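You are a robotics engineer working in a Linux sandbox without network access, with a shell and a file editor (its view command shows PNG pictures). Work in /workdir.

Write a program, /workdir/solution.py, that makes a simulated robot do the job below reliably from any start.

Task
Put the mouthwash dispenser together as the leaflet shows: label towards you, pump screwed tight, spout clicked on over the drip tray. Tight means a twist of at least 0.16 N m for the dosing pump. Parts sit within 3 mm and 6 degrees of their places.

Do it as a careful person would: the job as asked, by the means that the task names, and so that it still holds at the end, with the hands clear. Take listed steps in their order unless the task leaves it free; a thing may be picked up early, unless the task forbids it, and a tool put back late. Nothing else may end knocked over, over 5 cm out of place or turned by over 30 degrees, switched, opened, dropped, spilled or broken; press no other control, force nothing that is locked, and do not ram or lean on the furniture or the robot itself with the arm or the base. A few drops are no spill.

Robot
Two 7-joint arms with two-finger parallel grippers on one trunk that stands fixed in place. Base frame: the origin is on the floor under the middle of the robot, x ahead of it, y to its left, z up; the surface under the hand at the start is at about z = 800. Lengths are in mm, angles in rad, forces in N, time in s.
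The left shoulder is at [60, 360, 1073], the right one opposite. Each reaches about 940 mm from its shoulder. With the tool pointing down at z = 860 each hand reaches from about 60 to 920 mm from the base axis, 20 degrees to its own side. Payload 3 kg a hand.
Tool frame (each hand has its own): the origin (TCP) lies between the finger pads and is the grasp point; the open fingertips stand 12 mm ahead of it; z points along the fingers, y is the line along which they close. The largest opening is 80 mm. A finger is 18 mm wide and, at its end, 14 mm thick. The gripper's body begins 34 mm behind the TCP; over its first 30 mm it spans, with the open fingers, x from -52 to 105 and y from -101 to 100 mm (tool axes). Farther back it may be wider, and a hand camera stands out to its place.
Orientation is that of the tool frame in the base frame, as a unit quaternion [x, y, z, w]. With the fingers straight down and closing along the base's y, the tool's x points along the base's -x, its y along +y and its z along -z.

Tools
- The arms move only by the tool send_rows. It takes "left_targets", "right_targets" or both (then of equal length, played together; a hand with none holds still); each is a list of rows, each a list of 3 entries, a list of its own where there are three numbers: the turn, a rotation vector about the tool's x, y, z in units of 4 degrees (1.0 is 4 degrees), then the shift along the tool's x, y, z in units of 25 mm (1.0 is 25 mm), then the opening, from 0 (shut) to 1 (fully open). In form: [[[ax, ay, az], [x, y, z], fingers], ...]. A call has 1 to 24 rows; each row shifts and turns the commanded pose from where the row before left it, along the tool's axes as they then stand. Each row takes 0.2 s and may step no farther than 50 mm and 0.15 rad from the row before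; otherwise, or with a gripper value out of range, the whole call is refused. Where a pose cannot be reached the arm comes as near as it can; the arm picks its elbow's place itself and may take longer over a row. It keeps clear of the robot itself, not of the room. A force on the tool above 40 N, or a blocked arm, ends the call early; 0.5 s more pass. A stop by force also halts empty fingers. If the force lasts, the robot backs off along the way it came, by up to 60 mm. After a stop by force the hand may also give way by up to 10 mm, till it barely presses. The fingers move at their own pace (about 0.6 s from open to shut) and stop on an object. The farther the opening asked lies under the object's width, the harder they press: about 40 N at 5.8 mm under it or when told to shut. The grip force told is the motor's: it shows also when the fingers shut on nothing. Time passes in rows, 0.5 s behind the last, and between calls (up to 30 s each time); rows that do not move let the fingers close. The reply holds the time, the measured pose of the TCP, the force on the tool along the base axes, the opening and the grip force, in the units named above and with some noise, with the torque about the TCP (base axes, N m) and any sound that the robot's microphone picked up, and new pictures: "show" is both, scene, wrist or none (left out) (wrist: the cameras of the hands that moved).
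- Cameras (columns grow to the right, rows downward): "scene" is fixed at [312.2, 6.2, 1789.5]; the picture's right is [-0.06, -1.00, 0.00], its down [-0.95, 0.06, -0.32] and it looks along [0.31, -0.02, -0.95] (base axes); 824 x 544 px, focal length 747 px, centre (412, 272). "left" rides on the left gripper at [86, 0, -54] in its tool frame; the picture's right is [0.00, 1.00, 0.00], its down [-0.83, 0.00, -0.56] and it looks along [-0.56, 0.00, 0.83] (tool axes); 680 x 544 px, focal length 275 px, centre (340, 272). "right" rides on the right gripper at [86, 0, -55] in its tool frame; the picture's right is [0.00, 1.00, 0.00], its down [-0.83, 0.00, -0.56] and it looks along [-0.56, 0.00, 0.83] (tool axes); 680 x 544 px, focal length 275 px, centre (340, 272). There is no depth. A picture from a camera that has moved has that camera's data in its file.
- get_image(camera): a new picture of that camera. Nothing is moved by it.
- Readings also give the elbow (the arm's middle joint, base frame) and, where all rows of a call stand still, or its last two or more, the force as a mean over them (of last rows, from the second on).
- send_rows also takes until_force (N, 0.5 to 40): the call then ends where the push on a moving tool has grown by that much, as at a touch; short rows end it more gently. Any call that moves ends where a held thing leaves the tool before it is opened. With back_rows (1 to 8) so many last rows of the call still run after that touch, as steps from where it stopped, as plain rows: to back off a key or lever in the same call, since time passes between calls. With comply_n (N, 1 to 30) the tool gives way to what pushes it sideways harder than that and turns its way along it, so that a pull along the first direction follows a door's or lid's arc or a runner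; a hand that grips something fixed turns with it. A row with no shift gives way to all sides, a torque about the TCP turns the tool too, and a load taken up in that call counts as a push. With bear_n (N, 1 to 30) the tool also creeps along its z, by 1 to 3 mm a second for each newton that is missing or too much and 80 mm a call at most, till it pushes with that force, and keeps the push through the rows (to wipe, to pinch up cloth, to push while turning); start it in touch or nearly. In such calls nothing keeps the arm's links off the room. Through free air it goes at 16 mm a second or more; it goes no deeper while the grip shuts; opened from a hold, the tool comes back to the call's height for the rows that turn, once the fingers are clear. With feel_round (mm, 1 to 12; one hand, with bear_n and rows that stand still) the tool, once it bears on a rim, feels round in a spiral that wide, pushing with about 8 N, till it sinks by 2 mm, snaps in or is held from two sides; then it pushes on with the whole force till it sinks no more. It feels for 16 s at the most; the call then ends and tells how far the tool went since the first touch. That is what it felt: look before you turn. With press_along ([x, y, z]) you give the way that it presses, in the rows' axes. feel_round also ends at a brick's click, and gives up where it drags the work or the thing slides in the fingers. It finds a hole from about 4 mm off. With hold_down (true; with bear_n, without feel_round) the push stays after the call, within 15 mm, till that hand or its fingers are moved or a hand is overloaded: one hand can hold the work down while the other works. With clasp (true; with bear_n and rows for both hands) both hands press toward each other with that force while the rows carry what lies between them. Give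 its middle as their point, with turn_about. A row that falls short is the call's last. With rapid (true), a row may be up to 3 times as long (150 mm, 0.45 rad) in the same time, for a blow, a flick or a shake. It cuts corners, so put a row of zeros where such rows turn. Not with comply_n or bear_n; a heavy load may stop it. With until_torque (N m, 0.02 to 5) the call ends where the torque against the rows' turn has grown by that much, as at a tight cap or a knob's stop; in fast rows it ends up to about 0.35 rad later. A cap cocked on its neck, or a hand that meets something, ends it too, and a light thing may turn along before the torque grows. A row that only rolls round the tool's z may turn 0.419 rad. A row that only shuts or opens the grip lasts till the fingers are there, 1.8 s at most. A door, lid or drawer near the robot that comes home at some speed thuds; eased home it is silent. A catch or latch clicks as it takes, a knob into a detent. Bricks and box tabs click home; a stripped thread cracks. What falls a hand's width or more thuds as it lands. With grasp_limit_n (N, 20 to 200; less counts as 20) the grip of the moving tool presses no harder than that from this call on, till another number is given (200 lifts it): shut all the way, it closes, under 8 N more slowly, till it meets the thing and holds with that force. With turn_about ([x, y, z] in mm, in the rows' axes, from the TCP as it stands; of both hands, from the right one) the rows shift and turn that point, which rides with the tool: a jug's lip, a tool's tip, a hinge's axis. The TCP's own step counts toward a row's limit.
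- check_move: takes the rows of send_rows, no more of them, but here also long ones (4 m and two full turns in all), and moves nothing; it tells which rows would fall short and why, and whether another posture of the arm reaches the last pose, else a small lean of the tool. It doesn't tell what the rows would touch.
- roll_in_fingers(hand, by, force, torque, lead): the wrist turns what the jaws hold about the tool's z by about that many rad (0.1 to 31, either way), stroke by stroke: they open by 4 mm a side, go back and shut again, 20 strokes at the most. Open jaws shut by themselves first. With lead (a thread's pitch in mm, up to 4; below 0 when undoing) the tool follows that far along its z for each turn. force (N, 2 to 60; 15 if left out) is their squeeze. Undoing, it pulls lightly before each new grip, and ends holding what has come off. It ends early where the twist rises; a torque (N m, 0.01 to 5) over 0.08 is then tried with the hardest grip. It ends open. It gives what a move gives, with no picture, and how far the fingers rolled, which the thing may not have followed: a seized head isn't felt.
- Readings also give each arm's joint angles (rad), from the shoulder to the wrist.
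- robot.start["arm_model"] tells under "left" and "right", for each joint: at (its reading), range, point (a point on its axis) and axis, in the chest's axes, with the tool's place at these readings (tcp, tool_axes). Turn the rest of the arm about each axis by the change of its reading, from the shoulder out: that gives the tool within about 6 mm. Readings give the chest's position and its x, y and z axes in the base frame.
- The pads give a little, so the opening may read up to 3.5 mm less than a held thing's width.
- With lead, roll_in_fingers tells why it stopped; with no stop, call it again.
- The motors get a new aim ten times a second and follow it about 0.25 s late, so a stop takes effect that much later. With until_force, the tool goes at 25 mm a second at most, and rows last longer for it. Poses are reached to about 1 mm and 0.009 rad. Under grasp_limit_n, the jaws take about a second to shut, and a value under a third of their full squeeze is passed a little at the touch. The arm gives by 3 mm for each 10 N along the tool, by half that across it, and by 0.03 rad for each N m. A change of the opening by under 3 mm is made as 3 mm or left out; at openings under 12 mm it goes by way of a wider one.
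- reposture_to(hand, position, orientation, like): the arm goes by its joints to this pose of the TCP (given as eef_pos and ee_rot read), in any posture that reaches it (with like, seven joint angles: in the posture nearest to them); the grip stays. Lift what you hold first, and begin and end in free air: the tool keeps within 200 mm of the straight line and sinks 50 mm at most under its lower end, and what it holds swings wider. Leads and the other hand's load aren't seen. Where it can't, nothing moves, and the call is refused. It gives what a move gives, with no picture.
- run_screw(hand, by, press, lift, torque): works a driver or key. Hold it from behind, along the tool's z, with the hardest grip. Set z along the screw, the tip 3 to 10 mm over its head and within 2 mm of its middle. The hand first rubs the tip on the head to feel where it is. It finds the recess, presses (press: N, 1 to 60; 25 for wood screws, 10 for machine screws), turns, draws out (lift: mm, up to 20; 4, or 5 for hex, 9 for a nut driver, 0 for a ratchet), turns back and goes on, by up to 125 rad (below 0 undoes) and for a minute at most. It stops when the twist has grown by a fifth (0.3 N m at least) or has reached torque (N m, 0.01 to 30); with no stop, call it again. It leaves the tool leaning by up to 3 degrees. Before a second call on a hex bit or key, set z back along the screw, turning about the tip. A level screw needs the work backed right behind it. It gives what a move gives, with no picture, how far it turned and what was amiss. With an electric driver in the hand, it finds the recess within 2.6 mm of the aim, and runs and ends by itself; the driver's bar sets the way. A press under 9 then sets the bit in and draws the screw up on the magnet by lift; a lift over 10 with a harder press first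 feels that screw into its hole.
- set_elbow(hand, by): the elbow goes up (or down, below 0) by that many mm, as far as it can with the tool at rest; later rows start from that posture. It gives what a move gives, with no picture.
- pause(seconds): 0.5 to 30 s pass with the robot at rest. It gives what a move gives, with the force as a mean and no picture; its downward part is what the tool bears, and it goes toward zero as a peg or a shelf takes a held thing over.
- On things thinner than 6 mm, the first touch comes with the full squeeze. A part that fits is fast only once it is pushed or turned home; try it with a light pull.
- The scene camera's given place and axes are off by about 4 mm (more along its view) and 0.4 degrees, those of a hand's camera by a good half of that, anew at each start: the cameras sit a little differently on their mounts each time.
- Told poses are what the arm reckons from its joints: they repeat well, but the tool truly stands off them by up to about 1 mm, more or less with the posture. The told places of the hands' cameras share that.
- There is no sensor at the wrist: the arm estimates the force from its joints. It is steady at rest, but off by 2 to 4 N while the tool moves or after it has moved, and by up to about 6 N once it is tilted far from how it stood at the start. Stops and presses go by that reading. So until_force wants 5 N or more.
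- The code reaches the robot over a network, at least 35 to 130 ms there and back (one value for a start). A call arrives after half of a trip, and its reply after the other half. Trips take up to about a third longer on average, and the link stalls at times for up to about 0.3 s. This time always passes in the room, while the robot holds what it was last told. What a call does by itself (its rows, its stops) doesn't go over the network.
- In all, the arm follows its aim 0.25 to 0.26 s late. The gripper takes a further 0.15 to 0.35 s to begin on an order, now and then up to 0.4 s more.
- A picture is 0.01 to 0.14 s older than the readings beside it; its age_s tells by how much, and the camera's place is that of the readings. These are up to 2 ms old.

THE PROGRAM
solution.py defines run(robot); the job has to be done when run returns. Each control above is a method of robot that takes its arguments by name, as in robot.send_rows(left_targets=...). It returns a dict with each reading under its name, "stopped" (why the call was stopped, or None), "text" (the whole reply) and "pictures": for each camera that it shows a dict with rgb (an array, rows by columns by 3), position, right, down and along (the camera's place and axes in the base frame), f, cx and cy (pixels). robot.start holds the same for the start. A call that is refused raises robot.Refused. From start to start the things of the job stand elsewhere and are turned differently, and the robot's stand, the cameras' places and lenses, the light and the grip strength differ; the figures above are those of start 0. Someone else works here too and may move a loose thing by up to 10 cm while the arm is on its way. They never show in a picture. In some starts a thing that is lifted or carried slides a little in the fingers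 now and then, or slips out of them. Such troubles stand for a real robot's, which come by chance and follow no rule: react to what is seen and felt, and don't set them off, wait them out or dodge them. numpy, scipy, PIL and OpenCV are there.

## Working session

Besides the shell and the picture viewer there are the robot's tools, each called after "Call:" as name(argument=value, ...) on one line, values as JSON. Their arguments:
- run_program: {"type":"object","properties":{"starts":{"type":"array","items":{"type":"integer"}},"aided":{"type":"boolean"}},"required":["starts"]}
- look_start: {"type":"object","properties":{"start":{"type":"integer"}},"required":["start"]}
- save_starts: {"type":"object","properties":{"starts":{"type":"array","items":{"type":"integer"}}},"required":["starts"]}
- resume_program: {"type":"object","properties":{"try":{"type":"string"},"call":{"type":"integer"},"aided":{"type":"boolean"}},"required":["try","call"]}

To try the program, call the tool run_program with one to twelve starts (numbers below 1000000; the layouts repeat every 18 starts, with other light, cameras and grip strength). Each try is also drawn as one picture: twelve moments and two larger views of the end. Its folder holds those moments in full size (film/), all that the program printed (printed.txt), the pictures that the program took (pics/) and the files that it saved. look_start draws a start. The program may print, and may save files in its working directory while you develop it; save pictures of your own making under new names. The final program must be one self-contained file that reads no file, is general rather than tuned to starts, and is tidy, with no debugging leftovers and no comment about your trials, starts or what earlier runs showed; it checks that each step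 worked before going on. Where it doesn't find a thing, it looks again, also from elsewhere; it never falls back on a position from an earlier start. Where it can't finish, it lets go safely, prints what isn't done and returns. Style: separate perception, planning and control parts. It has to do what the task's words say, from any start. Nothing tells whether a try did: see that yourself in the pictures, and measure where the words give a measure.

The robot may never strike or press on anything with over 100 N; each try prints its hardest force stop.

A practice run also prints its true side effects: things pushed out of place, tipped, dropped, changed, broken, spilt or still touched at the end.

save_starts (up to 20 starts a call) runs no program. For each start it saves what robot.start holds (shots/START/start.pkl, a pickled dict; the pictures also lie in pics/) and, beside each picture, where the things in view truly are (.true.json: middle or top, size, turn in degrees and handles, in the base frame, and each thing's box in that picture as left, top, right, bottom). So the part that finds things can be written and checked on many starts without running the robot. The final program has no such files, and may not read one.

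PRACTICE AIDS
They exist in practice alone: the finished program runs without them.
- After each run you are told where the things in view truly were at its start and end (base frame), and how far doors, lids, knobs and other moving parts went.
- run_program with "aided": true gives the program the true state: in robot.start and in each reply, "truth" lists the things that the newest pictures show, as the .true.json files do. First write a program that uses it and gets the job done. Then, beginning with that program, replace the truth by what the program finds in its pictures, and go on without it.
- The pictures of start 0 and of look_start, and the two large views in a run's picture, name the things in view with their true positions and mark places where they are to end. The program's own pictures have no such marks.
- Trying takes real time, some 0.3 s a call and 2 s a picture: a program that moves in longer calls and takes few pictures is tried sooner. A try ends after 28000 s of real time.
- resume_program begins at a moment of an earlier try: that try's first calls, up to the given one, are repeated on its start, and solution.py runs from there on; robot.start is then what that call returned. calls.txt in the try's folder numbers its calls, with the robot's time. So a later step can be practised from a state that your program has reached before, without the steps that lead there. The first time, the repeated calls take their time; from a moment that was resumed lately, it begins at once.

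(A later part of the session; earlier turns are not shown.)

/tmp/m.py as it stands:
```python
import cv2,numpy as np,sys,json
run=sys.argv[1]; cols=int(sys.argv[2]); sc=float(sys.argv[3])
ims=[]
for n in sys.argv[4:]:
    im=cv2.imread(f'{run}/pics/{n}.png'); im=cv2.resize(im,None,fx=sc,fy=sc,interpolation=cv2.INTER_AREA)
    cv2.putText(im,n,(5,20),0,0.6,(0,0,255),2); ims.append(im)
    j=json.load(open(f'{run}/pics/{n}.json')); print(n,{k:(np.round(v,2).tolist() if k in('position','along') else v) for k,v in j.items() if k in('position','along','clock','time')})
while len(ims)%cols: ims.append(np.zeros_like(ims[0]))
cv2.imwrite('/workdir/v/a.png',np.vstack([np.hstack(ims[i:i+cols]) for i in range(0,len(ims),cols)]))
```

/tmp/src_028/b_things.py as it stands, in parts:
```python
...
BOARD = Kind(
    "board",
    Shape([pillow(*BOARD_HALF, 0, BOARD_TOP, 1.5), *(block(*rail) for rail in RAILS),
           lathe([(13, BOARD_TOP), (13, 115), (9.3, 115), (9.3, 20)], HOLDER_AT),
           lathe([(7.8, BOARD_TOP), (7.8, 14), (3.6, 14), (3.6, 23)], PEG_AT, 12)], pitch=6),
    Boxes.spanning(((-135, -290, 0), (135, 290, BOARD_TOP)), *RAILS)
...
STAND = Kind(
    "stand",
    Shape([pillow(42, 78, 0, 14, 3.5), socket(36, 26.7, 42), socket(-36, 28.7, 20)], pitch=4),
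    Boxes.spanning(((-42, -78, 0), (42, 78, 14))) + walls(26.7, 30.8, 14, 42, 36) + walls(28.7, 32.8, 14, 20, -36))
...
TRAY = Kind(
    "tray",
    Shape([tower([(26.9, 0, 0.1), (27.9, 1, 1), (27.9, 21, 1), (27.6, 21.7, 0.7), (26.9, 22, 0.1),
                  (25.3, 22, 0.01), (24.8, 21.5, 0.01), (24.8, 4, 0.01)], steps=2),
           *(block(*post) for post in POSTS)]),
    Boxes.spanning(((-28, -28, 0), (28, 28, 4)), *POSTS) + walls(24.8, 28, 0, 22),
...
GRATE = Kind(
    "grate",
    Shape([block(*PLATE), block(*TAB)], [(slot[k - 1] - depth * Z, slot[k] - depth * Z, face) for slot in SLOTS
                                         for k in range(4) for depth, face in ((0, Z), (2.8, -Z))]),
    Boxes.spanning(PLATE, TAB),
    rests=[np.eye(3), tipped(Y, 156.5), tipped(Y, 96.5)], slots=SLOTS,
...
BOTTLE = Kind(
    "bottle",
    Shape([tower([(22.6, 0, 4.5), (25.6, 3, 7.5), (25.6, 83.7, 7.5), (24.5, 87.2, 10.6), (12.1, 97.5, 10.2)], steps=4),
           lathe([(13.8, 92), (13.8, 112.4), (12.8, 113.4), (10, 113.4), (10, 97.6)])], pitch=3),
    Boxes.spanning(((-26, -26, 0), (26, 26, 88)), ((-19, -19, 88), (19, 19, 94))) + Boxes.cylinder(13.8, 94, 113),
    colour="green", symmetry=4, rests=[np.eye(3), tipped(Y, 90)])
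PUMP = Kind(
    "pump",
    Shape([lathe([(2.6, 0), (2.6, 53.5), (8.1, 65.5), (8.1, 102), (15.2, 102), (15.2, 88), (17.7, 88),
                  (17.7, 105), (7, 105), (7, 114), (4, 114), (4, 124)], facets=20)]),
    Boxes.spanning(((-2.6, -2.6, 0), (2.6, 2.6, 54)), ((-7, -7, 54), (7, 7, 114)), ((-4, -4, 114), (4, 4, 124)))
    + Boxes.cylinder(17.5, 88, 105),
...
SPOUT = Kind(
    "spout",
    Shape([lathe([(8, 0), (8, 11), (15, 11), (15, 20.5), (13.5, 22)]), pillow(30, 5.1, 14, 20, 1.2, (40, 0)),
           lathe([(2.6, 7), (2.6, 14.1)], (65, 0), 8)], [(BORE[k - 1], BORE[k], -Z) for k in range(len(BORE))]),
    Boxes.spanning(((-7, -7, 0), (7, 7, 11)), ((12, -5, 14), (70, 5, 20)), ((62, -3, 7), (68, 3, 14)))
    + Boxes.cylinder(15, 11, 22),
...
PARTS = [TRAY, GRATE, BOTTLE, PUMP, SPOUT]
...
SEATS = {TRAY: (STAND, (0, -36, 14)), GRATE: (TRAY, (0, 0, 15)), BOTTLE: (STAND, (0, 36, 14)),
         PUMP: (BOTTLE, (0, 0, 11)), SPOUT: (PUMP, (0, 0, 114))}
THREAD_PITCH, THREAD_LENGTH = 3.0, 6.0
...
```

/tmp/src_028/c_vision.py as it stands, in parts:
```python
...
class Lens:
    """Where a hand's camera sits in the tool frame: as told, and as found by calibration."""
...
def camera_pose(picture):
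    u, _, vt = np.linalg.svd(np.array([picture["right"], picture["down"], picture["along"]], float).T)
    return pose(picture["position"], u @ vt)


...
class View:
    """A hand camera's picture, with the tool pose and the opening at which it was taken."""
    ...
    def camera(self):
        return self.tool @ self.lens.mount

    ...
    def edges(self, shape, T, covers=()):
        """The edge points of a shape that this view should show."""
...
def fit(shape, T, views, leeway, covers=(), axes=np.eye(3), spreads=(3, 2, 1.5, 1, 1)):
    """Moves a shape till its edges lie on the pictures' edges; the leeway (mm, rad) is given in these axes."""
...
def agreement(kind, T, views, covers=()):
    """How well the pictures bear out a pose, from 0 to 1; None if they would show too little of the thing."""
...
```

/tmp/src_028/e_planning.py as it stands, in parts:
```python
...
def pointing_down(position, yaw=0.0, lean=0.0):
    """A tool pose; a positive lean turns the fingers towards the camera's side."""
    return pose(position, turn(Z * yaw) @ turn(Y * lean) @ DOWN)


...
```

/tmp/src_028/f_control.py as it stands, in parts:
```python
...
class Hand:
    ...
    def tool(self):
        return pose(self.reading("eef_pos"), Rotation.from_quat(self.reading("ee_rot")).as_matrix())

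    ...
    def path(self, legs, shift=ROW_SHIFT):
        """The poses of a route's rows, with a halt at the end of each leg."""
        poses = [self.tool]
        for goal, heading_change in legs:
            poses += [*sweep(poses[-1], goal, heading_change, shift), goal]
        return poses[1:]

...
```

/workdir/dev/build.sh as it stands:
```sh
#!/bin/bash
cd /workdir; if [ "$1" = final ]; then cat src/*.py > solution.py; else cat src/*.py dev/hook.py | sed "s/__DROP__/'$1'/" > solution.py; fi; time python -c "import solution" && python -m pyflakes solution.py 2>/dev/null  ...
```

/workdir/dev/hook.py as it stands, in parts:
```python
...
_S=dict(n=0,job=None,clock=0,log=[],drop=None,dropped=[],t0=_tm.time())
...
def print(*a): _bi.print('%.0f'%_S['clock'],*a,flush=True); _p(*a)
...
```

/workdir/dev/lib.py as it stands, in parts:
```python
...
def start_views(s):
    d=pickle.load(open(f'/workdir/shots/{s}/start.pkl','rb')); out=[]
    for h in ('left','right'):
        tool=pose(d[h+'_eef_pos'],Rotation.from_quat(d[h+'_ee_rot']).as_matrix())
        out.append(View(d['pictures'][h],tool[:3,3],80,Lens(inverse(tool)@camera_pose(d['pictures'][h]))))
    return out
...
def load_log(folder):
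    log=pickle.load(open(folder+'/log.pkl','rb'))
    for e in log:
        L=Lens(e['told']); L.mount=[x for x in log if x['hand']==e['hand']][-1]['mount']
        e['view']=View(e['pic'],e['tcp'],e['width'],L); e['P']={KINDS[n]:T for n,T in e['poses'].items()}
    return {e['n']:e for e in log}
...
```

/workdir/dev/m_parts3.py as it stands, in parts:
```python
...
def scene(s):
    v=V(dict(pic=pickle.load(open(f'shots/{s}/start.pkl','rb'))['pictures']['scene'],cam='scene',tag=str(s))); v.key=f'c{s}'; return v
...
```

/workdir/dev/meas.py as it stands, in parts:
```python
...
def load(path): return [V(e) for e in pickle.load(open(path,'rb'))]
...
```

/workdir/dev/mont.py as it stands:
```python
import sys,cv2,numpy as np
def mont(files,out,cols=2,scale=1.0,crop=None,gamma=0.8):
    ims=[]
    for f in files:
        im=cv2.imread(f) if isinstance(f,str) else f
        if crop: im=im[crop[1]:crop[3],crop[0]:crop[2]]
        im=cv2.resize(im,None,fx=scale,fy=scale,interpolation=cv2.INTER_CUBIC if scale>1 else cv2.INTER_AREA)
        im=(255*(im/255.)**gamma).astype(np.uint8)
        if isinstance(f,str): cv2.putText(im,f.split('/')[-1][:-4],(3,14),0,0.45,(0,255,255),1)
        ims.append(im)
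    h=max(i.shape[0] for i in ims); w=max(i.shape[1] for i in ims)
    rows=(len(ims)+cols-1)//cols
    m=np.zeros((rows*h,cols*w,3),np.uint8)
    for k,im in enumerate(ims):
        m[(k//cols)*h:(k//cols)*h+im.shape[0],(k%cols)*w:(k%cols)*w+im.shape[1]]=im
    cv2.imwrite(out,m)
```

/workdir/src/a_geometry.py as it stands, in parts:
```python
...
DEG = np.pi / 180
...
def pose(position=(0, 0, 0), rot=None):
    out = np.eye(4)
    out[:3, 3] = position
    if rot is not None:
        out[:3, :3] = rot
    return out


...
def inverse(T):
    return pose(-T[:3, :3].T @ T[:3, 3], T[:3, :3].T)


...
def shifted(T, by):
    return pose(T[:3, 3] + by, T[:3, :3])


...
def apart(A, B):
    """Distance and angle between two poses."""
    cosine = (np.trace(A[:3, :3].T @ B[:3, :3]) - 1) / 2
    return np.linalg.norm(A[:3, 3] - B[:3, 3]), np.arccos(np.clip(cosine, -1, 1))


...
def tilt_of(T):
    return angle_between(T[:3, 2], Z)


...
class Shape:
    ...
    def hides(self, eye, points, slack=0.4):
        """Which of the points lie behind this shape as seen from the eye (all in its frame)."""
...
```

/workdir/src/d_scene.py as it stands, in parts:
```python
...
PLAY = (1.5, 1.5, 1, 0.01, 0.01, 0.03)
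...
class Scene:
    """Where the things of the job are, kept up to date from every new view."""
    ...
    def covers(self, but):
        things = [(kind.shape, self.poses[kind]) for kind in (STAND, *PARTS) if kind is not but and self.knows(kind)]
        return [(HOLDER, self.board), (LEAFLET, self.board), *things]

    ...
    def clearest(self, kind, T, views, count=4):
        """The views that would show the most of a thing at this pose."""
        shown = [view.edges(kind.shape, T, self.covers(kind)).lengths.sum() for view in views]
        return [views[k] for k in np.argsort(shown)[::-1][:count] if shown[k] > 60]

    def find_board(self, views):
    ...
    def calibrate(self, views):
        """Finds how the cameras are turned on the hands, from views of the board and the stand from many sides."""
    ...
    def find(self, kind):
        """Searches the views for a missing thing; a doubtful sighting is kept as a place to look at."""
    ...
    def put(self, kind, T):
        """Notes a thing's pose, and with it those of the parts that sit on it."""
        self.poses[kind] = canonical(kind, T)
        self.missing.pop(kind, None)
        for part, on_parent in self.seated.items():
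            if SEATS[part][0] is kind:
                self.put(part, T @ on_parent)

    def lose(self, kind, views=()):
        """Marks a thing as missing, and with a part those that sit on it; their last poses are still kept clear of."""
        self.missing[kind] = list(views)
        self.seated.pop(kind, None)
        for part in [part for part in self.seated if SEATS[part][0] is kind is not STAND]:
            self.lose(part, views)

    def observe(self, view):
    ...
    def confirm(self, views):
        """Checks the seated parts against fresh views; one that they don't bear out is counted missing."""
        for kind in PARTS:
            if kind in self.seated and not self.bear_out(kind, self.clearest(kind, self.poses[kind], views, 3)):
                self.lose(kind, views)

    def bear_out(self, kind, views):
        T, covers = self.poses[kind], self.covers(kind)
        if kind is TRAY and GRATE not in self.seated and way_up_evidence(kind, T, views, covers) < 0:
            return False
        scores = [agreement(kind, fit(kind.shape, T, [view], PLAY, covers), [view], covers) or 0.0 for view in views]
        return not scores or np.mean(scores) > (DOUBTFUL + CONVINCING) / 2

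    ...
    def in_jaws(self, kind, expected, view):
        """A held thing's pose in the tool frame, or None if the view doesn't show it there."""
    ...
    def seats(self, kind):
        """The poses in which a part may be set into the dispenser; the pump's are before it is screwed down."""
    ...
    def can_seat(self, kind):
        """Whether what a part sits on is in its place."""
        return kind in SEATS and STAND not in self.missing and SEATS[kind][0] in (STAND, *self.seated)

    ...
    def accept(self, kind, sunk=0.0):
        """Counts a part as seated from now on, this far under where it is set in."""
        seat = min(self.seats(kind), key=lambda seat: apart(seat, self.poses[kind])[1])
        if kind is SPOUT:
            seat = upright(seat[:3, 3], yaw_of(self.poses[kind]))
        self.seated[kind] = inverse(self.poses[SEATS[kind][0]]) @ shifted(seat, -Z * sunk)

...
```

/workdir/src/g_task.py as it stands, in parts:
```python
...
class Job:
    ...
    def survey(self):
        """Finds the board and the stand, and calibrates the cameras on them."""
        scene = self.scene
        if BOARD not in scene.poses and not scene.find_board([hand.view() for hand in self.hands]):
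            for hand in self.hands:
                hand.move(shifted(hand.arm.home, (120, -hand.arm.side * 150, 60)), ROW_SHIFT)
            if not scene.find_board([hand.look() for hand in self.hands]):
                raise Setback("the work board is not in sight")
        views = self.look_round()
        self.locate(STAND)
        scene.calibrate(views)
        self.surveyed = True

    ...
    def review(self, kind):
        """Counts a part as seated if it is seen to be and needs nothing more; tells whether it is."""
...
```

```bash
cd /workdir; export OMP_NUM_THREADS=1; cat > dev/t_insp.py <<'E'
from lib import *
import json,re
run='/workdir/runs/032_start130'
d=pickle.load(open('/workdir/shots/130/start.pkl','rb'))
L={h:Lens(inverse(pose(d[h+'_eef_pos'],Rotation.from_quat(d[h+'_ee_rot']).as_matrix()))@camera_pose(d['pictures'][h])) for h in ('left','right')}
def view(n,w=80):
    p=json.load(open(f'{run}/pics/{n}.json')); p['rgb']=cv2.imread(f'{run}/pics/{n}.png')[...,::-1]
    l=L[n.split('_')[1]]; v=View(p,(camera_pose(p)@inverse(l.told))[:3,3],w,l)
    if l.quality<.75 and w>79: l.calibrate(v,w)
    return v
sc=Scene(); sc.find_board([view('000_left'),view('000_right')])
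vs=[view(n) for n in '007_left 012_left 017_left 021_left 029_right 034_right 039_right 043_right'.split()]
for v in vs: sc.observe(v)
print(sc.find(STAND)); sc.calibrate(vs); print(sc.poses[STAND][:3,3],{h:(l.quality,l.mount[:3,3]-l.told[:3,3]) for h,l in L.items()})
sc.missing={}
for k in PARTS[:4]:
    sc.poses[k]=shifted(sc.seats(k)[0],-Z*THREAD_LENGTH*(k is PUMP)); sc.accept(k,THREAD_LENGTH*(k is PUMP))
sc.faces[:]=[(50,50),(0,50),(0,50),(0,50)]
def state(n): print(n,{k.name:(T[:3,3],round(tilt_of(T)/DEG,1)) for k,T in sc.poses.items() if k in (STAND,BOTTLE,PUMP,SPOUT)},[k.name for k in sc.missing],[k.name for k in sc.seated])
for n in ('389_right','395_right','405_right'):
    v=view(n,29); T=sc.in_jaws(SPOUT,inverse(pointing_down((0,0,17),-np.pi*0+np.pi)) if 0 else inverse(pointing_down((0,0,17),np.pi)),v)
    if T is None: T=sc.in_jaws(SPOUT,inverse(pointing_down((0,0,17),0)),v)
    print(T is not None)
    if T is not None: v.covers.append((SPOUT.shape,v.tool@T))
    sc.observe(v); state(n)
sc.put(SPOUT,sc.seats(SPOUT)[0]); sc.observe(view('418_right',39)); sc.accept(SPOUT); state(418)
vs=[]
for n in ('422_right','426_right','430_right'):
    vs.append(view(n)); sc.observe(vs[-1]); state(n)
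for k in PARTS:
    T,cov=sc.poses[k],sc.covers(k)
    print(k.name,[(round(v.edges(k.shape,T,cov).lengths.sum()),'%.2f'%(agreement(k,fit(k.shape,T,[v],PLAY,cov),[v],cov) or -1)) for v in vs], sc.bear_out(k,sc.clearest(k,T,vs,3)))
pickle.dump((sc.poses[STAND],sc.board),open('/tmp/x130.pkl','wb'))
sc.lose(PUMP,vs); print('find pump without spout known',sc.find(PUMP),sc.poses[PUMP][:3,3])
E
cd dev; time python t_insp.py
```

```text
True
[700.3 -61.3 806.9] {'left': (np.float64(0.9304540891412697), array([-4.3, -1. , -0.1])), 'right': (np.float64(0.9102366200620954), array([-0.3,  3.1,  1.7]))}
True
389_right {'stand': (array([700.3, -61.3, 806.9]), np.float64(0.0)), 'bottle': (array([700.1, -25.3, 820.9]), np.float64(0.0)), 'pump': (array([700.1, -25.3, 831.9]), np.float64(0.0))} [] ['tray', 'grate', 'bottle', 'pump']
True
395_right {'stand': (array([699.8, -64.5, 807.1]), np.float64(0.1)), 'bottle': (array([699.9, -28.4, 821.1]), np.float64(0.1)), 'pump': (array([699.9, -28.4, 832.1]), np.float64(0.1))} [] ['tray', 'grate', 'bottle', 'pump']
True
405_right {'stand': (array([699.7, -64.3, 807.2]), np.float64(0.1)), 'bottle': (array([699.9, -28.3, 821.2]), np.float64(0.1)), 'pump': (array([700. , -28.2, 832.2]), np.float64(0.1))} [] ['tray', 'grate', 'bottle', 'pump']
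418 {'stand': (array([699.8, -64.4, 807.3]), np.float64(0.2)), 'bottle': (array([699.9, -28.3, 821.2]), np.float64(0.1)), 'pump': (array([699.9, -28.3, 832.2]), np.float64(0.1)), 'spout': (array([699.8, -27.4, 946.8]), np.float64(0.6))} [] ['tray', 'grate', 'bottle', 'pump', 'spout']
422_right {'stand': (array([699.7, -64.4, 807.4]), np.float64(0.2)), 'bottle': (array([699.9, -28.3, 821.2]), np.float64(0.2)), 'pump': (array([699.9, -28.3, 832.2]), np.float64(0.2)), 'spout': (array([699.2, -26.8, 946.3]), np.float64(0.0))} [] ['tray', 'grate', 'bottle', 'pump', 'spout']
426_right {'stand': (array([700.4, -62.1, 807.5]), np.float64(0.3)), 'bottle': (array([700.5, -26. , 821.3]), np.float64(0.2)), 'pump': (array([700.4, -26. , 832.3]), np.float64(0.2)), 'spout': (array([700.5, -25.6, 946.6]), np.float64(0.1))} [] ['tray', 'grate', 'bottle', 'pump', 'spout']
430_right {'stand': (array([701.7, -62.5, 807.6]), np.float64(0.2)), 'bottle': (array([701.8, -26.6, 821.4]), np.float64(0.2)), 'pump': (array([701.7, -26.6, 832.4]), np.float64(0.2)), 'spout': (array([701.8, -26.2, 946.5]), np.float64(0.1))} [] ['tray', 'grate', 'bottle', 'pump', 'spout']
tray [(1042, '0.48'), (837, '0.53'), (772, '0.66')] True
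grate [(789, '0.37'), (911, '0.88'), (436, '0.76')] True
bottle [(174, '0.78'), (168, '0.65'), (295, '0.93')] True
pump [(166, '0.31'), (278, '0.48'), (69, '0.69')] True
spout [(681, '0.70'), (650, '0.83'), (735, '0.72')] True
find pump without spout known False [878.2 256.8 941.3]
real	0m53.785s
user	0m53.114s
sys	0m0.668s
```

```bash
cd /workdir; for h in left right; do for f in runs/032_start130 runs/033_start130 shots/130; do cat $f/pics/000_$h.json; echo; done; done; grep -n "look" runs/033_start130/trace.txt | head -12 | cut -c1-150; grep find runs/033_start130/trace.txt | cut -c1-150
python - <<'E'
import pickle,numpy as np
log=pickle.load(open('/workdir/runs/033_start130/log.pkl','rb'))
for h in ('left','right'):
    e=[x for x in log if x['hand']==h][-1]; print(h,(e['mount']-e['told'])[:3,3].round(2),e['told'][:3,3].round(2))
for e in log[7:]: print(e['n'],e['hand'],e['poses']['stand'][:3,3].round(1) if 'stand' in e['poses'] else '',end='; ')
E
```

```text
{"position": [442.0, 186.1, 1129.6], "right": [0.0006, 1.0, -0.0006], "down": [0.8277, -0.0002, 0.5613], "along": [0.5613, -0.0009, -0.8277], "f": 275.2, "cx": 340.0, "cy": 272.0, "age_s": 0.04}
{"position": [442.0, 186.1, 1129.6], "right": [0.0006, 1.0, -0.0006], "down": [0.8277, -0.0002, 0.5613], "along": [0.5613, -0.0009, -0.8277], "f": 275.2, "cx": 340.0, "cy": 272.0, "age_s": 0.04}
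{"position": [442.0, 186.1, 1129.6], "right": [0.0006, 1.0, -0.0006], "down": [0.8277, -0.0002, 0.5613], "along": [0.5613, -0.0009, -0.8277], "f": 275.2, "cx": 340.0, "cy": 272.0, "age_s": 0.04}
{"position": [397.8, -232.8, 1162.0], "right": [0.002, 1.0, -0.0054], "down": [0.8276, 0.0014, 0.5613], "along": [0.5614, -0.0056, -0.8276], "f": 275.2, "cx": 340.0, "cy": 272.0, "age_s": 0.03}
{"position": [397.8, -232.8, 1162.0], "right": [0.002, 1.0, -0.0054], "down": [0.8276, 0.0014, 0.5613], "along": [0.5614, -0.0056, -0.8276], "f": 275.2, "cx": 340.0, "cy": 272.0, "age_s": 0.03}
{"position": [397.8, -232.8, 1162.0], "right": [0.002, 1.0, -0.0054], "down": [0.8276, 0.0014, 0.5613], "along": [0.5614, -0.0056, -0.8276], "f": 275.2, "cx": 340.0, "cy": 272.0, "age_s": 0.03}
11:   85   look 9 l [686.7 243.  898.2] head 57 lean 7 j3 0.3 | tray 0.87
12:   87   look 10 l [689.1 240.7 859. ] head 56 lean 7 j3 0.3 | tray 0.82
14:   96   look 11 l [693.7 239.5 847. ] head 57 lean 7 j3 0.3 | tray 0.77
17:  105   look 12 l [698.8 -96.8 862.8] head -90 lean 12 j3 0.8 | stand 0.82, pump 0.54, tray 0.81
18:  109   look 13 l [700.2 -94.9 863. ] head -89 lean 12 j3 0.8 | stand 0.83, pump 0.58, tray 0.81
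22:  118   look 14 l [699.6 -83.5 903.7] head -89 lean 12 j3 0.8 | stand 0.79, tray 0.81
26:  128   look 15 r [ 675.4 -251.7  907.8] head 28 lean 10 j3 0.1 | grate 0.82, pump 0.76
27:  131   look 16 r [ 668.  -252.1  868.9] head 27 lean 10 j3 0.1 | grate 0.84, pump 0.70
29:  140   look 17 r [ 666.2 -251.1  856.8] head 27 lean 11 j3 0.1 | pump 0.72, grate 0.80
32:  146   look 18 r [719.6 -98.5 876.3] head -90 lean 12 j3 -0.1 | stand 0.79, bottle 0.44, pump 0.59, tray 0.72, grate 0.87
33:  151   look 19 r [720.8 -96.6 875.1] head -90 lean 12 j3 -0.1 | stand 0.73, bottle 0.43, tray 0.70, grate 0.84
37:  160   look 20 r [ 721.  -109.   918.3] head -90 lean 12 j3 -0.1 | stand 0.75, bottle 0.49, tray 0.72, grate 0.90
   47   find stand True [700.1 -60.7 829. ] tilt 0 4s 0.66
   47   find bottle True [782.9  47.1 864.6] tilt 0 4s 0.05 0.78 0.43
   47   find tray True [693.2 238.  815.6] tilt 11 5s 0.00 0.77 0.77 0.78
   47   find grate True [ 672.3 -267.9  825.2] tilt 7 9s 0.67 0.31 0.28
   47   find pump True [ 619.5 -176.8  821.3] tilt 81 20s 0.63 0.05 0.19 0.23 0.63 0.18 -0.23 0.63
   47   find spout True [665.7  92.3 818.8] tilt 6 9s 0.77 0.77
left [-4.31 -0.56 -0.1 ] [ 86.     0.63 -54.  ]
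right [-0.33  3.01  1.59] [ 84.8   -1.29 -54.7 ]
8 right ; 9 left [699.7 -61.1 807.9]; 10 left [699.7 -61.1 807.9]; 11 left [699.7 -61.1 807.9]; 12 left [700.2 -59.3 809.1]; 13 left [700.2 -59.5 809. ]; 14 left [700.2 -59.5 809.1]; 15 right [700.2 -59.5 809.1]; 16 right [699.4 -62.6 809. ]; 17 right [699.3 -62.6 808.8]; 18 right [700.  -60.8 808.6]; 19 right [699.8 -60.6 808.7]; 20 right [700.  -60.7 808.7]; 21 left [700.  -60.7 808.7]; 22 left [699.9 -60.6 808.7]; 23 left [699.8 -60.6 808.7]; 24 left [699.9 -60.4 808.7]; 25 left [699.9 -60.3 808.7]; 26 right [700.7 -61.1 808.7]; 27 right [700.7 -61.  808.7]; 28 right [700.7 -61.  808.7]; 29 right [700.7 -61.  808.7]; 30 right [700.7 -61.  808.7]; 31 right [700.7 -61.  808.7]; 32 right [700.7 -61.  808.7]; 33 left [699.9 -59.7 808.7]; 34 left [699.9 -59.7 808.7]; 35 left [700.1 -59.7 808.8]; 36 left [700.1 -59.7 808.9]; 37 left [700.1 -59.8 808.9]; 38 left [699.8 -60.1 808.8]; 39 left [699.8 -60.1 808.9]; 40 left [699.7 -60.5 808.9]; 41 left [700.  -60.4 808.9]; 42 left [699.9 -60.2 808.8]; 43 left [700.1 -59.4 808.8]; 
```

```bash
cd /workdir; python - <<'E'
def sub(f,a,b):
    s=open(f).read(); assert s.count(a)==1,(f,a); open(f,'w').write(s.replace(a,b))
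sub('src/d_scene.py','''        """Checks the seated parts against fresh views; one that they don't bear out is counted missing."""
        for kind in PARTS:
            if kind in self.seated and not''','''        """Checks the seated parts against fresh views; one that they don't bear out is counted missing.
        A seated spout hides most of the pump, and stands for both."""
        for kind in [kind for kind in PARTS if not (kind is PUMP and SPOUT in self.seated)]:
            if kind in self.seated and not''')
sub('src/g_task.py','''        scene = self.scene
        if kind not in (*scene.seated, *scene.missing) and scene.can_seat(kind):
''','''        scene = self.scene
        if kind is PUMP and self.tight and kind in scene.missing and scene.can_seat(kind):
            scene.put(kind, shifted(scene.seats(kind)[0], -Z * THREAD_LENGTH))  # it goes with the bottle
        if kind not in (*scene.seated, *scene.missing) and scene.can_seat(kind):
''')
E
ls runs/032_start121/pics | grep png | sort -n | tr '\n' ' '
```

```text
000_left.png 000_right.png 000_scene.png 007_left.png 012_left.png 017_left.png 021_left.png 029_right.png 034_right.png 039_right.png 043_right.png 049_right.png 054_right.png 058_right.png 066_left.png 068_left.png 076_left.png 081_left.png 085_left.png 090_left.png 098_left.png 102_left.png 104_left.png 118_left.png 122_left.png 127_left.png 133_right.png 136_right.png 142_right.png 146_right.png 150_right.png 158_right.png 165_left.png 169_left.png 175_left.png 179_left.png 183_left.png 186_left.png 193_left.png 196_left.png 201_left.png 206_left.png 211_left.png 215_left.png 217_left.png 225_left.png 230_left.png 235_left.png 238_left.png 240_left.png 246_left.png 249_left.png 251_left.png 255_left.png 260_left.png 264_left.png 272_left.png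 277_right.png 287_right.png 290_right.png 292_right.png 299_right.png 302_right.png 310_right.png 315_left.png 317_left.png 324_left.png 337_left.png 342_left.png 347_left.png 351_left.png 
```

```bash
cd /workdir; python /tmp/m.py runs/032_start121 4 0.56 102_left 104_left 118_left 133_right 136_right 142_right 183_left 186_left 193_left 196_left 201_left 206_left 211_left 215_left 217_left 225_left 230_left 235_left 238_left 240_left
```

```text
102_left {'position': [728.5, -75.2, 953.0], 'along': [-0.56, -0.07, -0.82]}
104_left {'position': [728.3, -75.2, 912.5], 'along': [-0.57, -0.07, -0.82]}
118_left {'position': [634.8, -96.2, 1013.4], 'along': [0.07, 0.41, -0.91]}
133_right {'position': [659.9, -81.8, 953.3], 'along': [-0.06, 0.56, -0.83]}
136_right {'position': [659.0, -83.2, 915.6], 'along': [-0.04, 0.57, -0.82]}
142_right {'position': [659.9, -81.7, 903.7], 'along': [-0.04, 0.56, -0.83]}
183_left {'position': [685.5, 190.0, 1015.6], 'along': [-0.28, -0.49, -0.82]}
186_left {'position': [685.9, 190.0, 975.0], 'along': [-0.28, -0.49, -0.82]}
193_left {'position': [685.2, 188.4, 963.1], 'along': [-0.28, -0.49, -0.83]}
196_left {'position': [551.6, 10.6, 999.5], 'along': [-0.01, -0.57, -0.82]}
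201_left {'position': [548.8, 11.0, 999.4], 'along': [-0.0, -0.57, -0.82]}
206_left {'position': [549.6, 10.2, 1019.4], 'along': [-0.01, -0.56, -0.83]}
211_left {'position': [699.7, -73.8, 1035.2], 'along': [-0.81, -0.0, -0.59]}
215_left {'position': [351.6, -35.2, 936.1], 'along': [0.46, -0.41, -0.79]}
217_left {'position': [355.7, -33.7, 895.7], 'along': [0.46, -0.41, -0.79]}
225_left {'position': [356.8, -33.3, 883.7], 'along': [0.45, -0.41, -0.79]}
230_left {'position': [669.2, 94.0, 893.4], 'along': [-0.55, -0.0, -0.84]}
235_left {'position': [668.3, 93.7, 939.4], 'along': [-0.55, 0.0, -0.84]}
238_left {'position': [492.6, 93.3, 978.8], 'along': [0.1, -0.0, -0.99]}
240_left {'position': [519.3, 94.1, 949.2], 'along': [0.11, -0.0, -0.99]}
```

View /workdir/v/a.png

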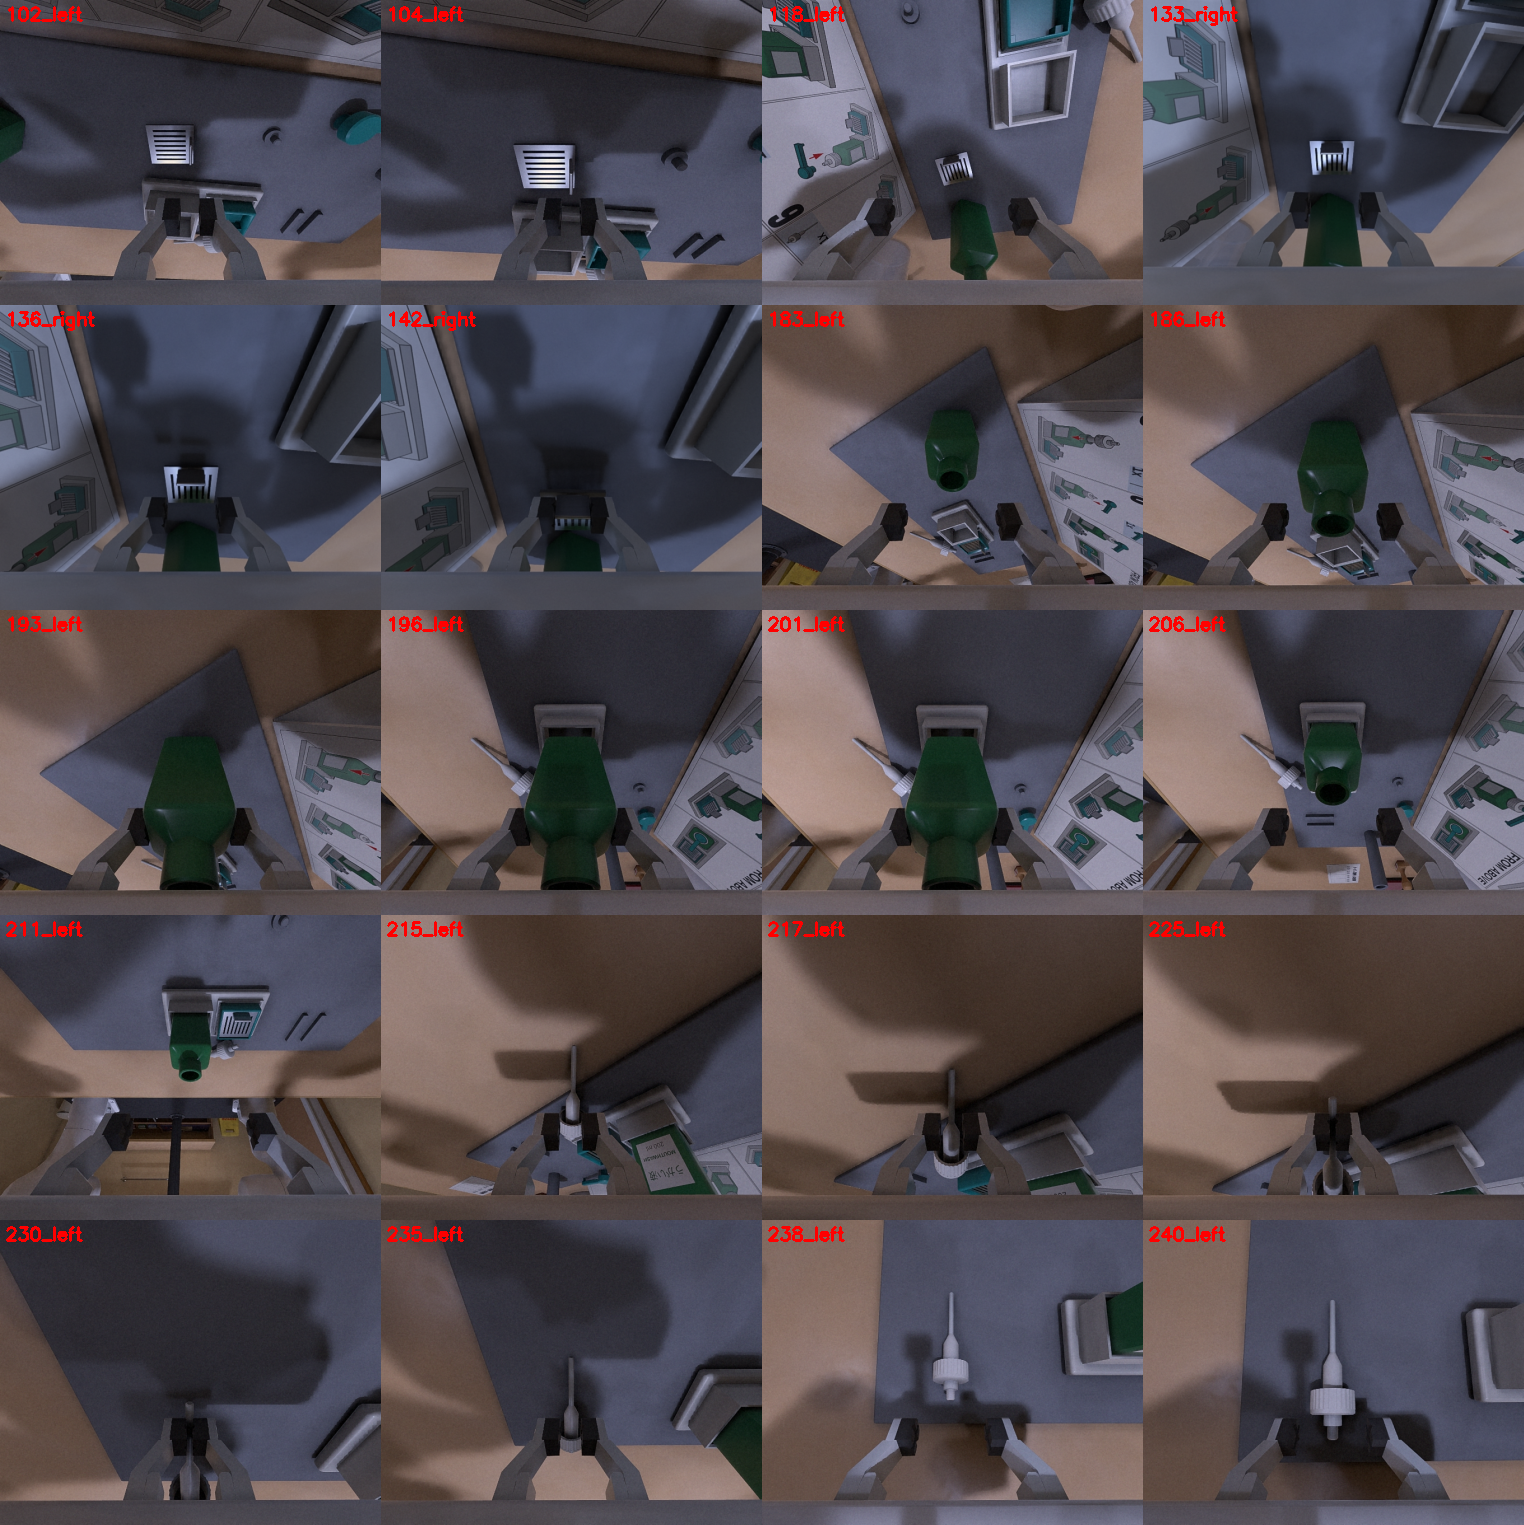

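```bash
cd /workdir; cat >> dev/hook.py <<'E'
if 'reject' in _DROP:
    _bear1=Scene.bear_out
    def _bear2(s,kind,views):
        if kind is BOTTLE and SPOUT in s.seated and not _S.get('rej'):
            _S['rej']=1; print('INJECTED rejection of the bottle'); return False
        return _bear1(s,kind,views)
    Scene.bear_out=_bear2
E
dev/build.sh reject
```

```text
real	0m0.704s
user	0m0.810s
sys	0m0.096s
```

Call:
run_program(starts=[108,111,130])

```text
start 108: the program ran to its end; ended at 709 s after 328 calls; force stops 0; side effects: none; picture: runs/035_start108/film.png
truly, at the start (base frame, mm): drip tray middle [736.0, 72.0, 820.0], turned 88.0 degrees; drip grate middle [592.0, -91.0, 825.0], turned 58.0 degrees; square mouthwash bottle middle [633.0, 174.0, 865.0], turned -119.0 degrees; dosing pump middle [752.0, -249.0, 819.0], turned -96.0 degrees; pump spout middle [726.0, 211.0, 818.0], turned 50.0 degrees; dispenser stand middle [600.0, 40.0, 830.0], turned -90.0 degrees; grey work board middle [640.0, 40.0, 857.0], turned -90.0 degrees; cleaning check card middle [630.0, -440.0, 800.0], turned -88.0 degrees; dispenser leaflet middle [883.0, 40.0, 933.0], turned -90.0 degrees; check stamp middle [800.0, -360.0, 834.0], turned -90.0 degrees; measuring jug middle [870.0, 370.0, 872.0], turned 140.0 degrees
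truly, at the end (base frame, mm): drip tray middle [600.0, 4.0, 834.0], turned 0.0 degrees; drip grate middle [600.0, 4.0, 849.0], turned -90.0 degrees; square mouthwash bottle middle [600.0, 76.0, 879.0], turned -89.0 degrees; dosing pump middle [600.0, 76.0, 896.0], turned 16.0 degrees; pump spout middle [600.0, 49.0, 959.0], turned -91.0 degrees; cleaning check card middle [630.0, -440.0, 800.0], turned -88.0 degrees; mug middle [700.0, 570.0, 847.0], turned 0.0 degrees
truly, parts that move: ink pad lid turns from 0 (shut) to 180 (open) degrees: 180 at the start, 180 to 180 on the way, 180 at the end
448 INJECTED rejection of the bottle
709 The dispenser is put together.
709 real 1626 s

start 111: the program ran to its end; ended at 1447 s after 596 calls; force stops 0; side effects: none; picture: runs/035_start111/film.png
truly, at the start (base frame, mm): drip tray middle [594.0, 336.0, 818.0], turned -140.0 degrees; drip grate middle [618.0, 137.0, 820.0], turned 178.0 degrees; square mouthwash bottle middle [795.0, 184.0, 865.0], turned 49.0 degrees; dosing pump middle [620.0, -6.0, 822.0], turned -96.0 degrees; pump spout middle [797.0, 311.0, 818.0], turned 41.0 degrees; dispenser stand middle [700.0, 90.0, 830.0], turned -90.0 degrees; grey work board middle [740.0, 90.0, 857.0], turned -90.0 degrees; cleaning check card middle [730.0, -390.0, 800.0], turned -88.0 degrees; check stamp middle [900.0, -310.0, 834.0], turned -90.0 degrees; mug middle [800.0, 620.0, 847.0], turned 0.0 degrees; new toilet roll middle [1010.0, -220.0, 857.0], turned 0.0 degrees; dispenser leaflet middle [983.0, 90.0, 933.0], turned -90.0 degrees
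truly, at the end (base frame, mm): drip tray middle [700.0, 54.0, 834.0], turned 89.0 degrees; drip grate middle [700.0, 53.0, 849.0], turned -91.0 degrees; square mouthwash bottle middle [699.0, 126.0, 879.0], turned -90.0 degrees; dosing pump middle [699.0, 126.0, 896.0], turned 120.0 degrees; pump spout middle [699.0, 99.0, 959.0], turned -90.0 degrees
truly, parts that move: glass cleaner spray trigger turns from 0 (shut) to 20 (open) degrees: -0 at the start, -0 to -0 on the way, -0 at the end
456 INJECTED rejection of the bottle
745 Setback: the bottle is not in sight.
1068 Setback: the bottle is not in sight.
1414 Setback: the bottle is not in sight.
1447 Not done: the bottle is not in its place; the pump is not in its place; the spout is not in its place.
1447 real 3386 s

start 130: the program ran to its end; ended at 881 s after 407 calls; force stops 0; side effects: none; picture: runs/035_start130/film.png
truly, at the start (base frame, mm): drip tray middle [693.0, 236.0, 819.0], turned 146.0 degrees; drip grate middle [673.0, -267.0, 825.0], turned 27.0 degrees; square mouthwash bottle middle [783.0, 47.0, 865.0], turned -95.0 degrees; dosing pump middle [620.0, -176.0, 822.0], turned -97.0 degrees; pump spout middle [666.0, 92.0, 818.0], turned 173.0 degrees; dispenser stand middle [700.0, -60.0, 830.0], turned -90.0 degrees; grey work board middle [740.0, -60.0, 857.0], turned -90.0 degrees
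truly, at the end (base frame, mm): drip tray middle [700.0, -95.0, 834.0], turned 0.0 degrees; drip grate middle [701.0, -95.0, 849.0], turned -90.0 degrees; square mouthwash bottle middle [700.0, -24.0, 879.0], turned -90.0 degrees; dosing pump middle [700.0, -24.0, 896.0], turned -91.0 degrees; pump spout middle [700.0, -51.0, 959.0], turned -90.0 degrees
truly, parts that move: glass cleaner spray trigger turns from 0 (shut) to 20 (open) degrees: -0 at the start, -0 to -0 on the way, -0 at the end; bathroom cleaner spray trigger turns from 0 (shut) to 20 (open) degrees: -0 at the start, -0 to -0 on the way, -0 at the end
359 Setback: the left hand was stopped: stopped in row 13 (left hand): the held thing left the tool; the commanded pose is now the measured one.
362 Setback: the spout slipped out of the jaws.
470 Setback: the left hand was stopped: stopped in row 7 (left hand): the held thing left the tool; the commanded pose is now the measured one.
474 Setback: the spout slipped out of the jaws.
546 HAND OVER spout [ 618.1 -195.5  906.2] head 24 lean 54 [ 622.9 -206.5  909.1] head 87 lean 59
696 INJECTED rejection of the bottle
879 The dispenser is put together.
879 real 1978 s
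```

```bash
cd /workdir; export OMP_NUM_THREADS=1; python - <<'E'
def sub(f,a,b):
    s=open(f).read(); assert s.count(a)==1,(f,a); open(f,'w').write(s.replace(a,b))
sub('src/d_scene.py','''        """Checks the seated parts against fresh views; one that they don't bear out is counted missing.
        A seated spout hides most of the pump, and stands for both."""
        for kind in [kind for kind in PARTS if not (kind is PUMP and SPOUT in self.seated)]:
            if kind in self.seated and not self.bear_out(kind, self.clearest(kind, self.poses[kind], views, 3)):
                self.lose(kind, views)
''','''        """Checks the seated parts against fresh views; one that they don't bear out is counted missing.
        A part that is seen in its seat vouches for the one that it sits on and partly hides."""
        vouched_for, doubted = set(), []
        for kind in [kind for kind in reversed(PARTS) if kind in self.seated]:
            if kind in vouched_for or self.bear_out(kind, self.clearest(kind, self.poses[kind], views, 3)):
                vouched_for.add(SEATS[kind][0])
            else:
                doubted.append(kind)
        for kind in doubted:
            self.lose(kind, views)
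''')
s=open('dev/t_insp.py').read()
s=s[:s.index("pickle.dump")]+'''
import types
def trial(fail,vs):
    s=copy.copy(sc); s.poses=dict(sc.poses); s.seated=dict(sc.seated); s.missing={}
    s.bear_out=lambda k,v: k not in fail and Scene.bear_out(s,k,v)
    s.confirm(vs); lost=[k.name for k in s.missing]
    job=Job.__new__(Job); job.scene=s; job.tight=job.clicked=True
    if SPOUT in s.missing and BOTTLE not in s.missing:
        job.review(PUMP); s.find(SPOUT)
    print('reject',[k.name for k in fail],'-> lost',lost,'-> seated after review',[k.name for k in PARTS if job.review(k)])
for fail in ([],[PUMP],[BOTTLE],[TRAY],[BOTTLE,PUMP],[SPOUT],[SPOUT,PUMP],[GRATE],[GRATE,TRAY],[SPOUT,PUMP,BOTTLE]): trial(fail,vs)
'''
open('dev/t_insp.py','w').write(s)
E
cd dev; time python t_insp.py | tail -10
cat > t_conf2.py <<'E'
from lib import *
# views taken before a part was seated must not bear it out
n=bad=0
for f in sorted(glob.glob('/workdir/runs/03[35]_start*')+glob.glob('/workdir/runs/02[67]_start*')):
    if not os.path.exists(f+'/log.pkl'): continue
    log=load_log(f); ns=[k for k in log if 'spout' in log[k].get('seated',{})]
    if not ns: continue
    e=log[ns[0]]
    for k in PARTS:
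        far=[x for x in log.values() if x['n']<ns[0] and not x['load'] and k.name not in x['seated'] and STAND in x['P'] and k in x['P'] and apart(x['P'][k],e['P'][k])[0]>40 and np.linalg.norm(x['view'].camera[:3,3]-e['P'][k][:3,3])<300]
        if len(far)<2: continue
        s=Scene(); s.poses={**e['P'],BOARD:e['board']}; s.missing={}; s.seated={j:None for j in PARTS}
        vs=s.clearest(k,s.poses[k],[x['view'] for x in far],3)
        if len(vs)<2: continue
        n+=1
        if s.bear_out(k,vs): bad+=1; print('false positive',f,k.name)
print(n,'empty seats,',bad,'borne out')
E
time python t_conf2.py
```

```text
reject [] -> lost [] -> seated after review ['tray', 'grate', 'bottle', 'pump', 'spout']
reject ['pump'] -> lost [] -> seated after review ['tray', 'grate', 'bottle', 'pump', 'spout']
reject ['bottle'] -> lost [] -> seated after review ['tray', 'grate', 'bottle', 'pump', 'spout']
reject ['tray'] -> lost [] -> seated after review ['tray', 'grate', 'bottle', 'pump', 'spout']
reject ['bottle', 'pump'] -> lost [] -> seated after review ['tray', 'grate', 'bottle', 'pump', 'spout']
reject ['spout'] -> lost ['spout'] -> seated after review ['tray', 'grate', 'bottle', 'pump', 'spout']
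reject ['spout', 'pump'] -> lost ['spout', 'pump'] -> seated after review ['tray', 'grate', 'bottle', 'pump', 'spout']
reject ['grate'] -> lost ['grate'] -> seated after review ['tray', 'bottle', 'pump', 'spout']
reject ['grate', 'tray'] -> lost ['grate', 'tray'] -> seated after review ['bottle', 'pump', 'spout']
reject ['spout', 'pump', 'bottle'] -> lost ['spout', 'pump', 'bottle'] -> seated after review ['tray', 'grate']
67 empty seats, 0 borne out
real	5m0.764s
user	4m59.085s
sys	0m0.939s

real	0m33.819s
user	0m28.015s
sys	0m3.759s
```

```bash
cd /workdir; dev/build.sh final; md5sum solution.py; rm -rf /tmp/src_036; cp -r src /tmp/src_036; diff /tmp/solution_final_028.py solution.py; awk 'length>120' solution.py | wc -l; grep -nE "open\(|pickle|imwrite|truth|hook" solution.py
```

```text
7d91f73245b2f6af1bc236ee4a466a24  solution.py
1063,1066c1063,1072
<         """Checks the seated parts against fresh views; one that they don't bear out is counted missing."""
<         for kind in PARTS:
<             if kind in self.seated and not self.bear_out(kind, self.clearest(kind, self.poses[kind], views, 3)):
<                 self.lose(kind, views)
---
>         """Checks the seated parts against fresh views; one that they don't bear out is counted missing.
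>         A part that is seen in its seat vouches for the one that it sits on and partly hides."""
>         vouched_for, doubted = set(), []
>         for kind in [kind for kind in reversed(PARTS) if kind in self.seated]:
>             if kind in vouched_for or self.bear_out(kind, self.clearest(kind, self.poses[kind], views, 3)):
>                 vouched_for.add(SEATS[kind][0])
>             else:
>                 doubted.append(kind)
>         for kind in doubted:
>             self.lose(kind, views)
2104a2111,2112
>         if kind is PUMP and self.tight and kind in scene.missing and scene.can_seat(kind):
>             scene.put(kind, shifted(scene.seats(kind)[0], -Z * THREAD_LENGTH))  # it goes with the bottle
0
real	0m1.039s
user	0m1.103s
sys	0m0.123s
```

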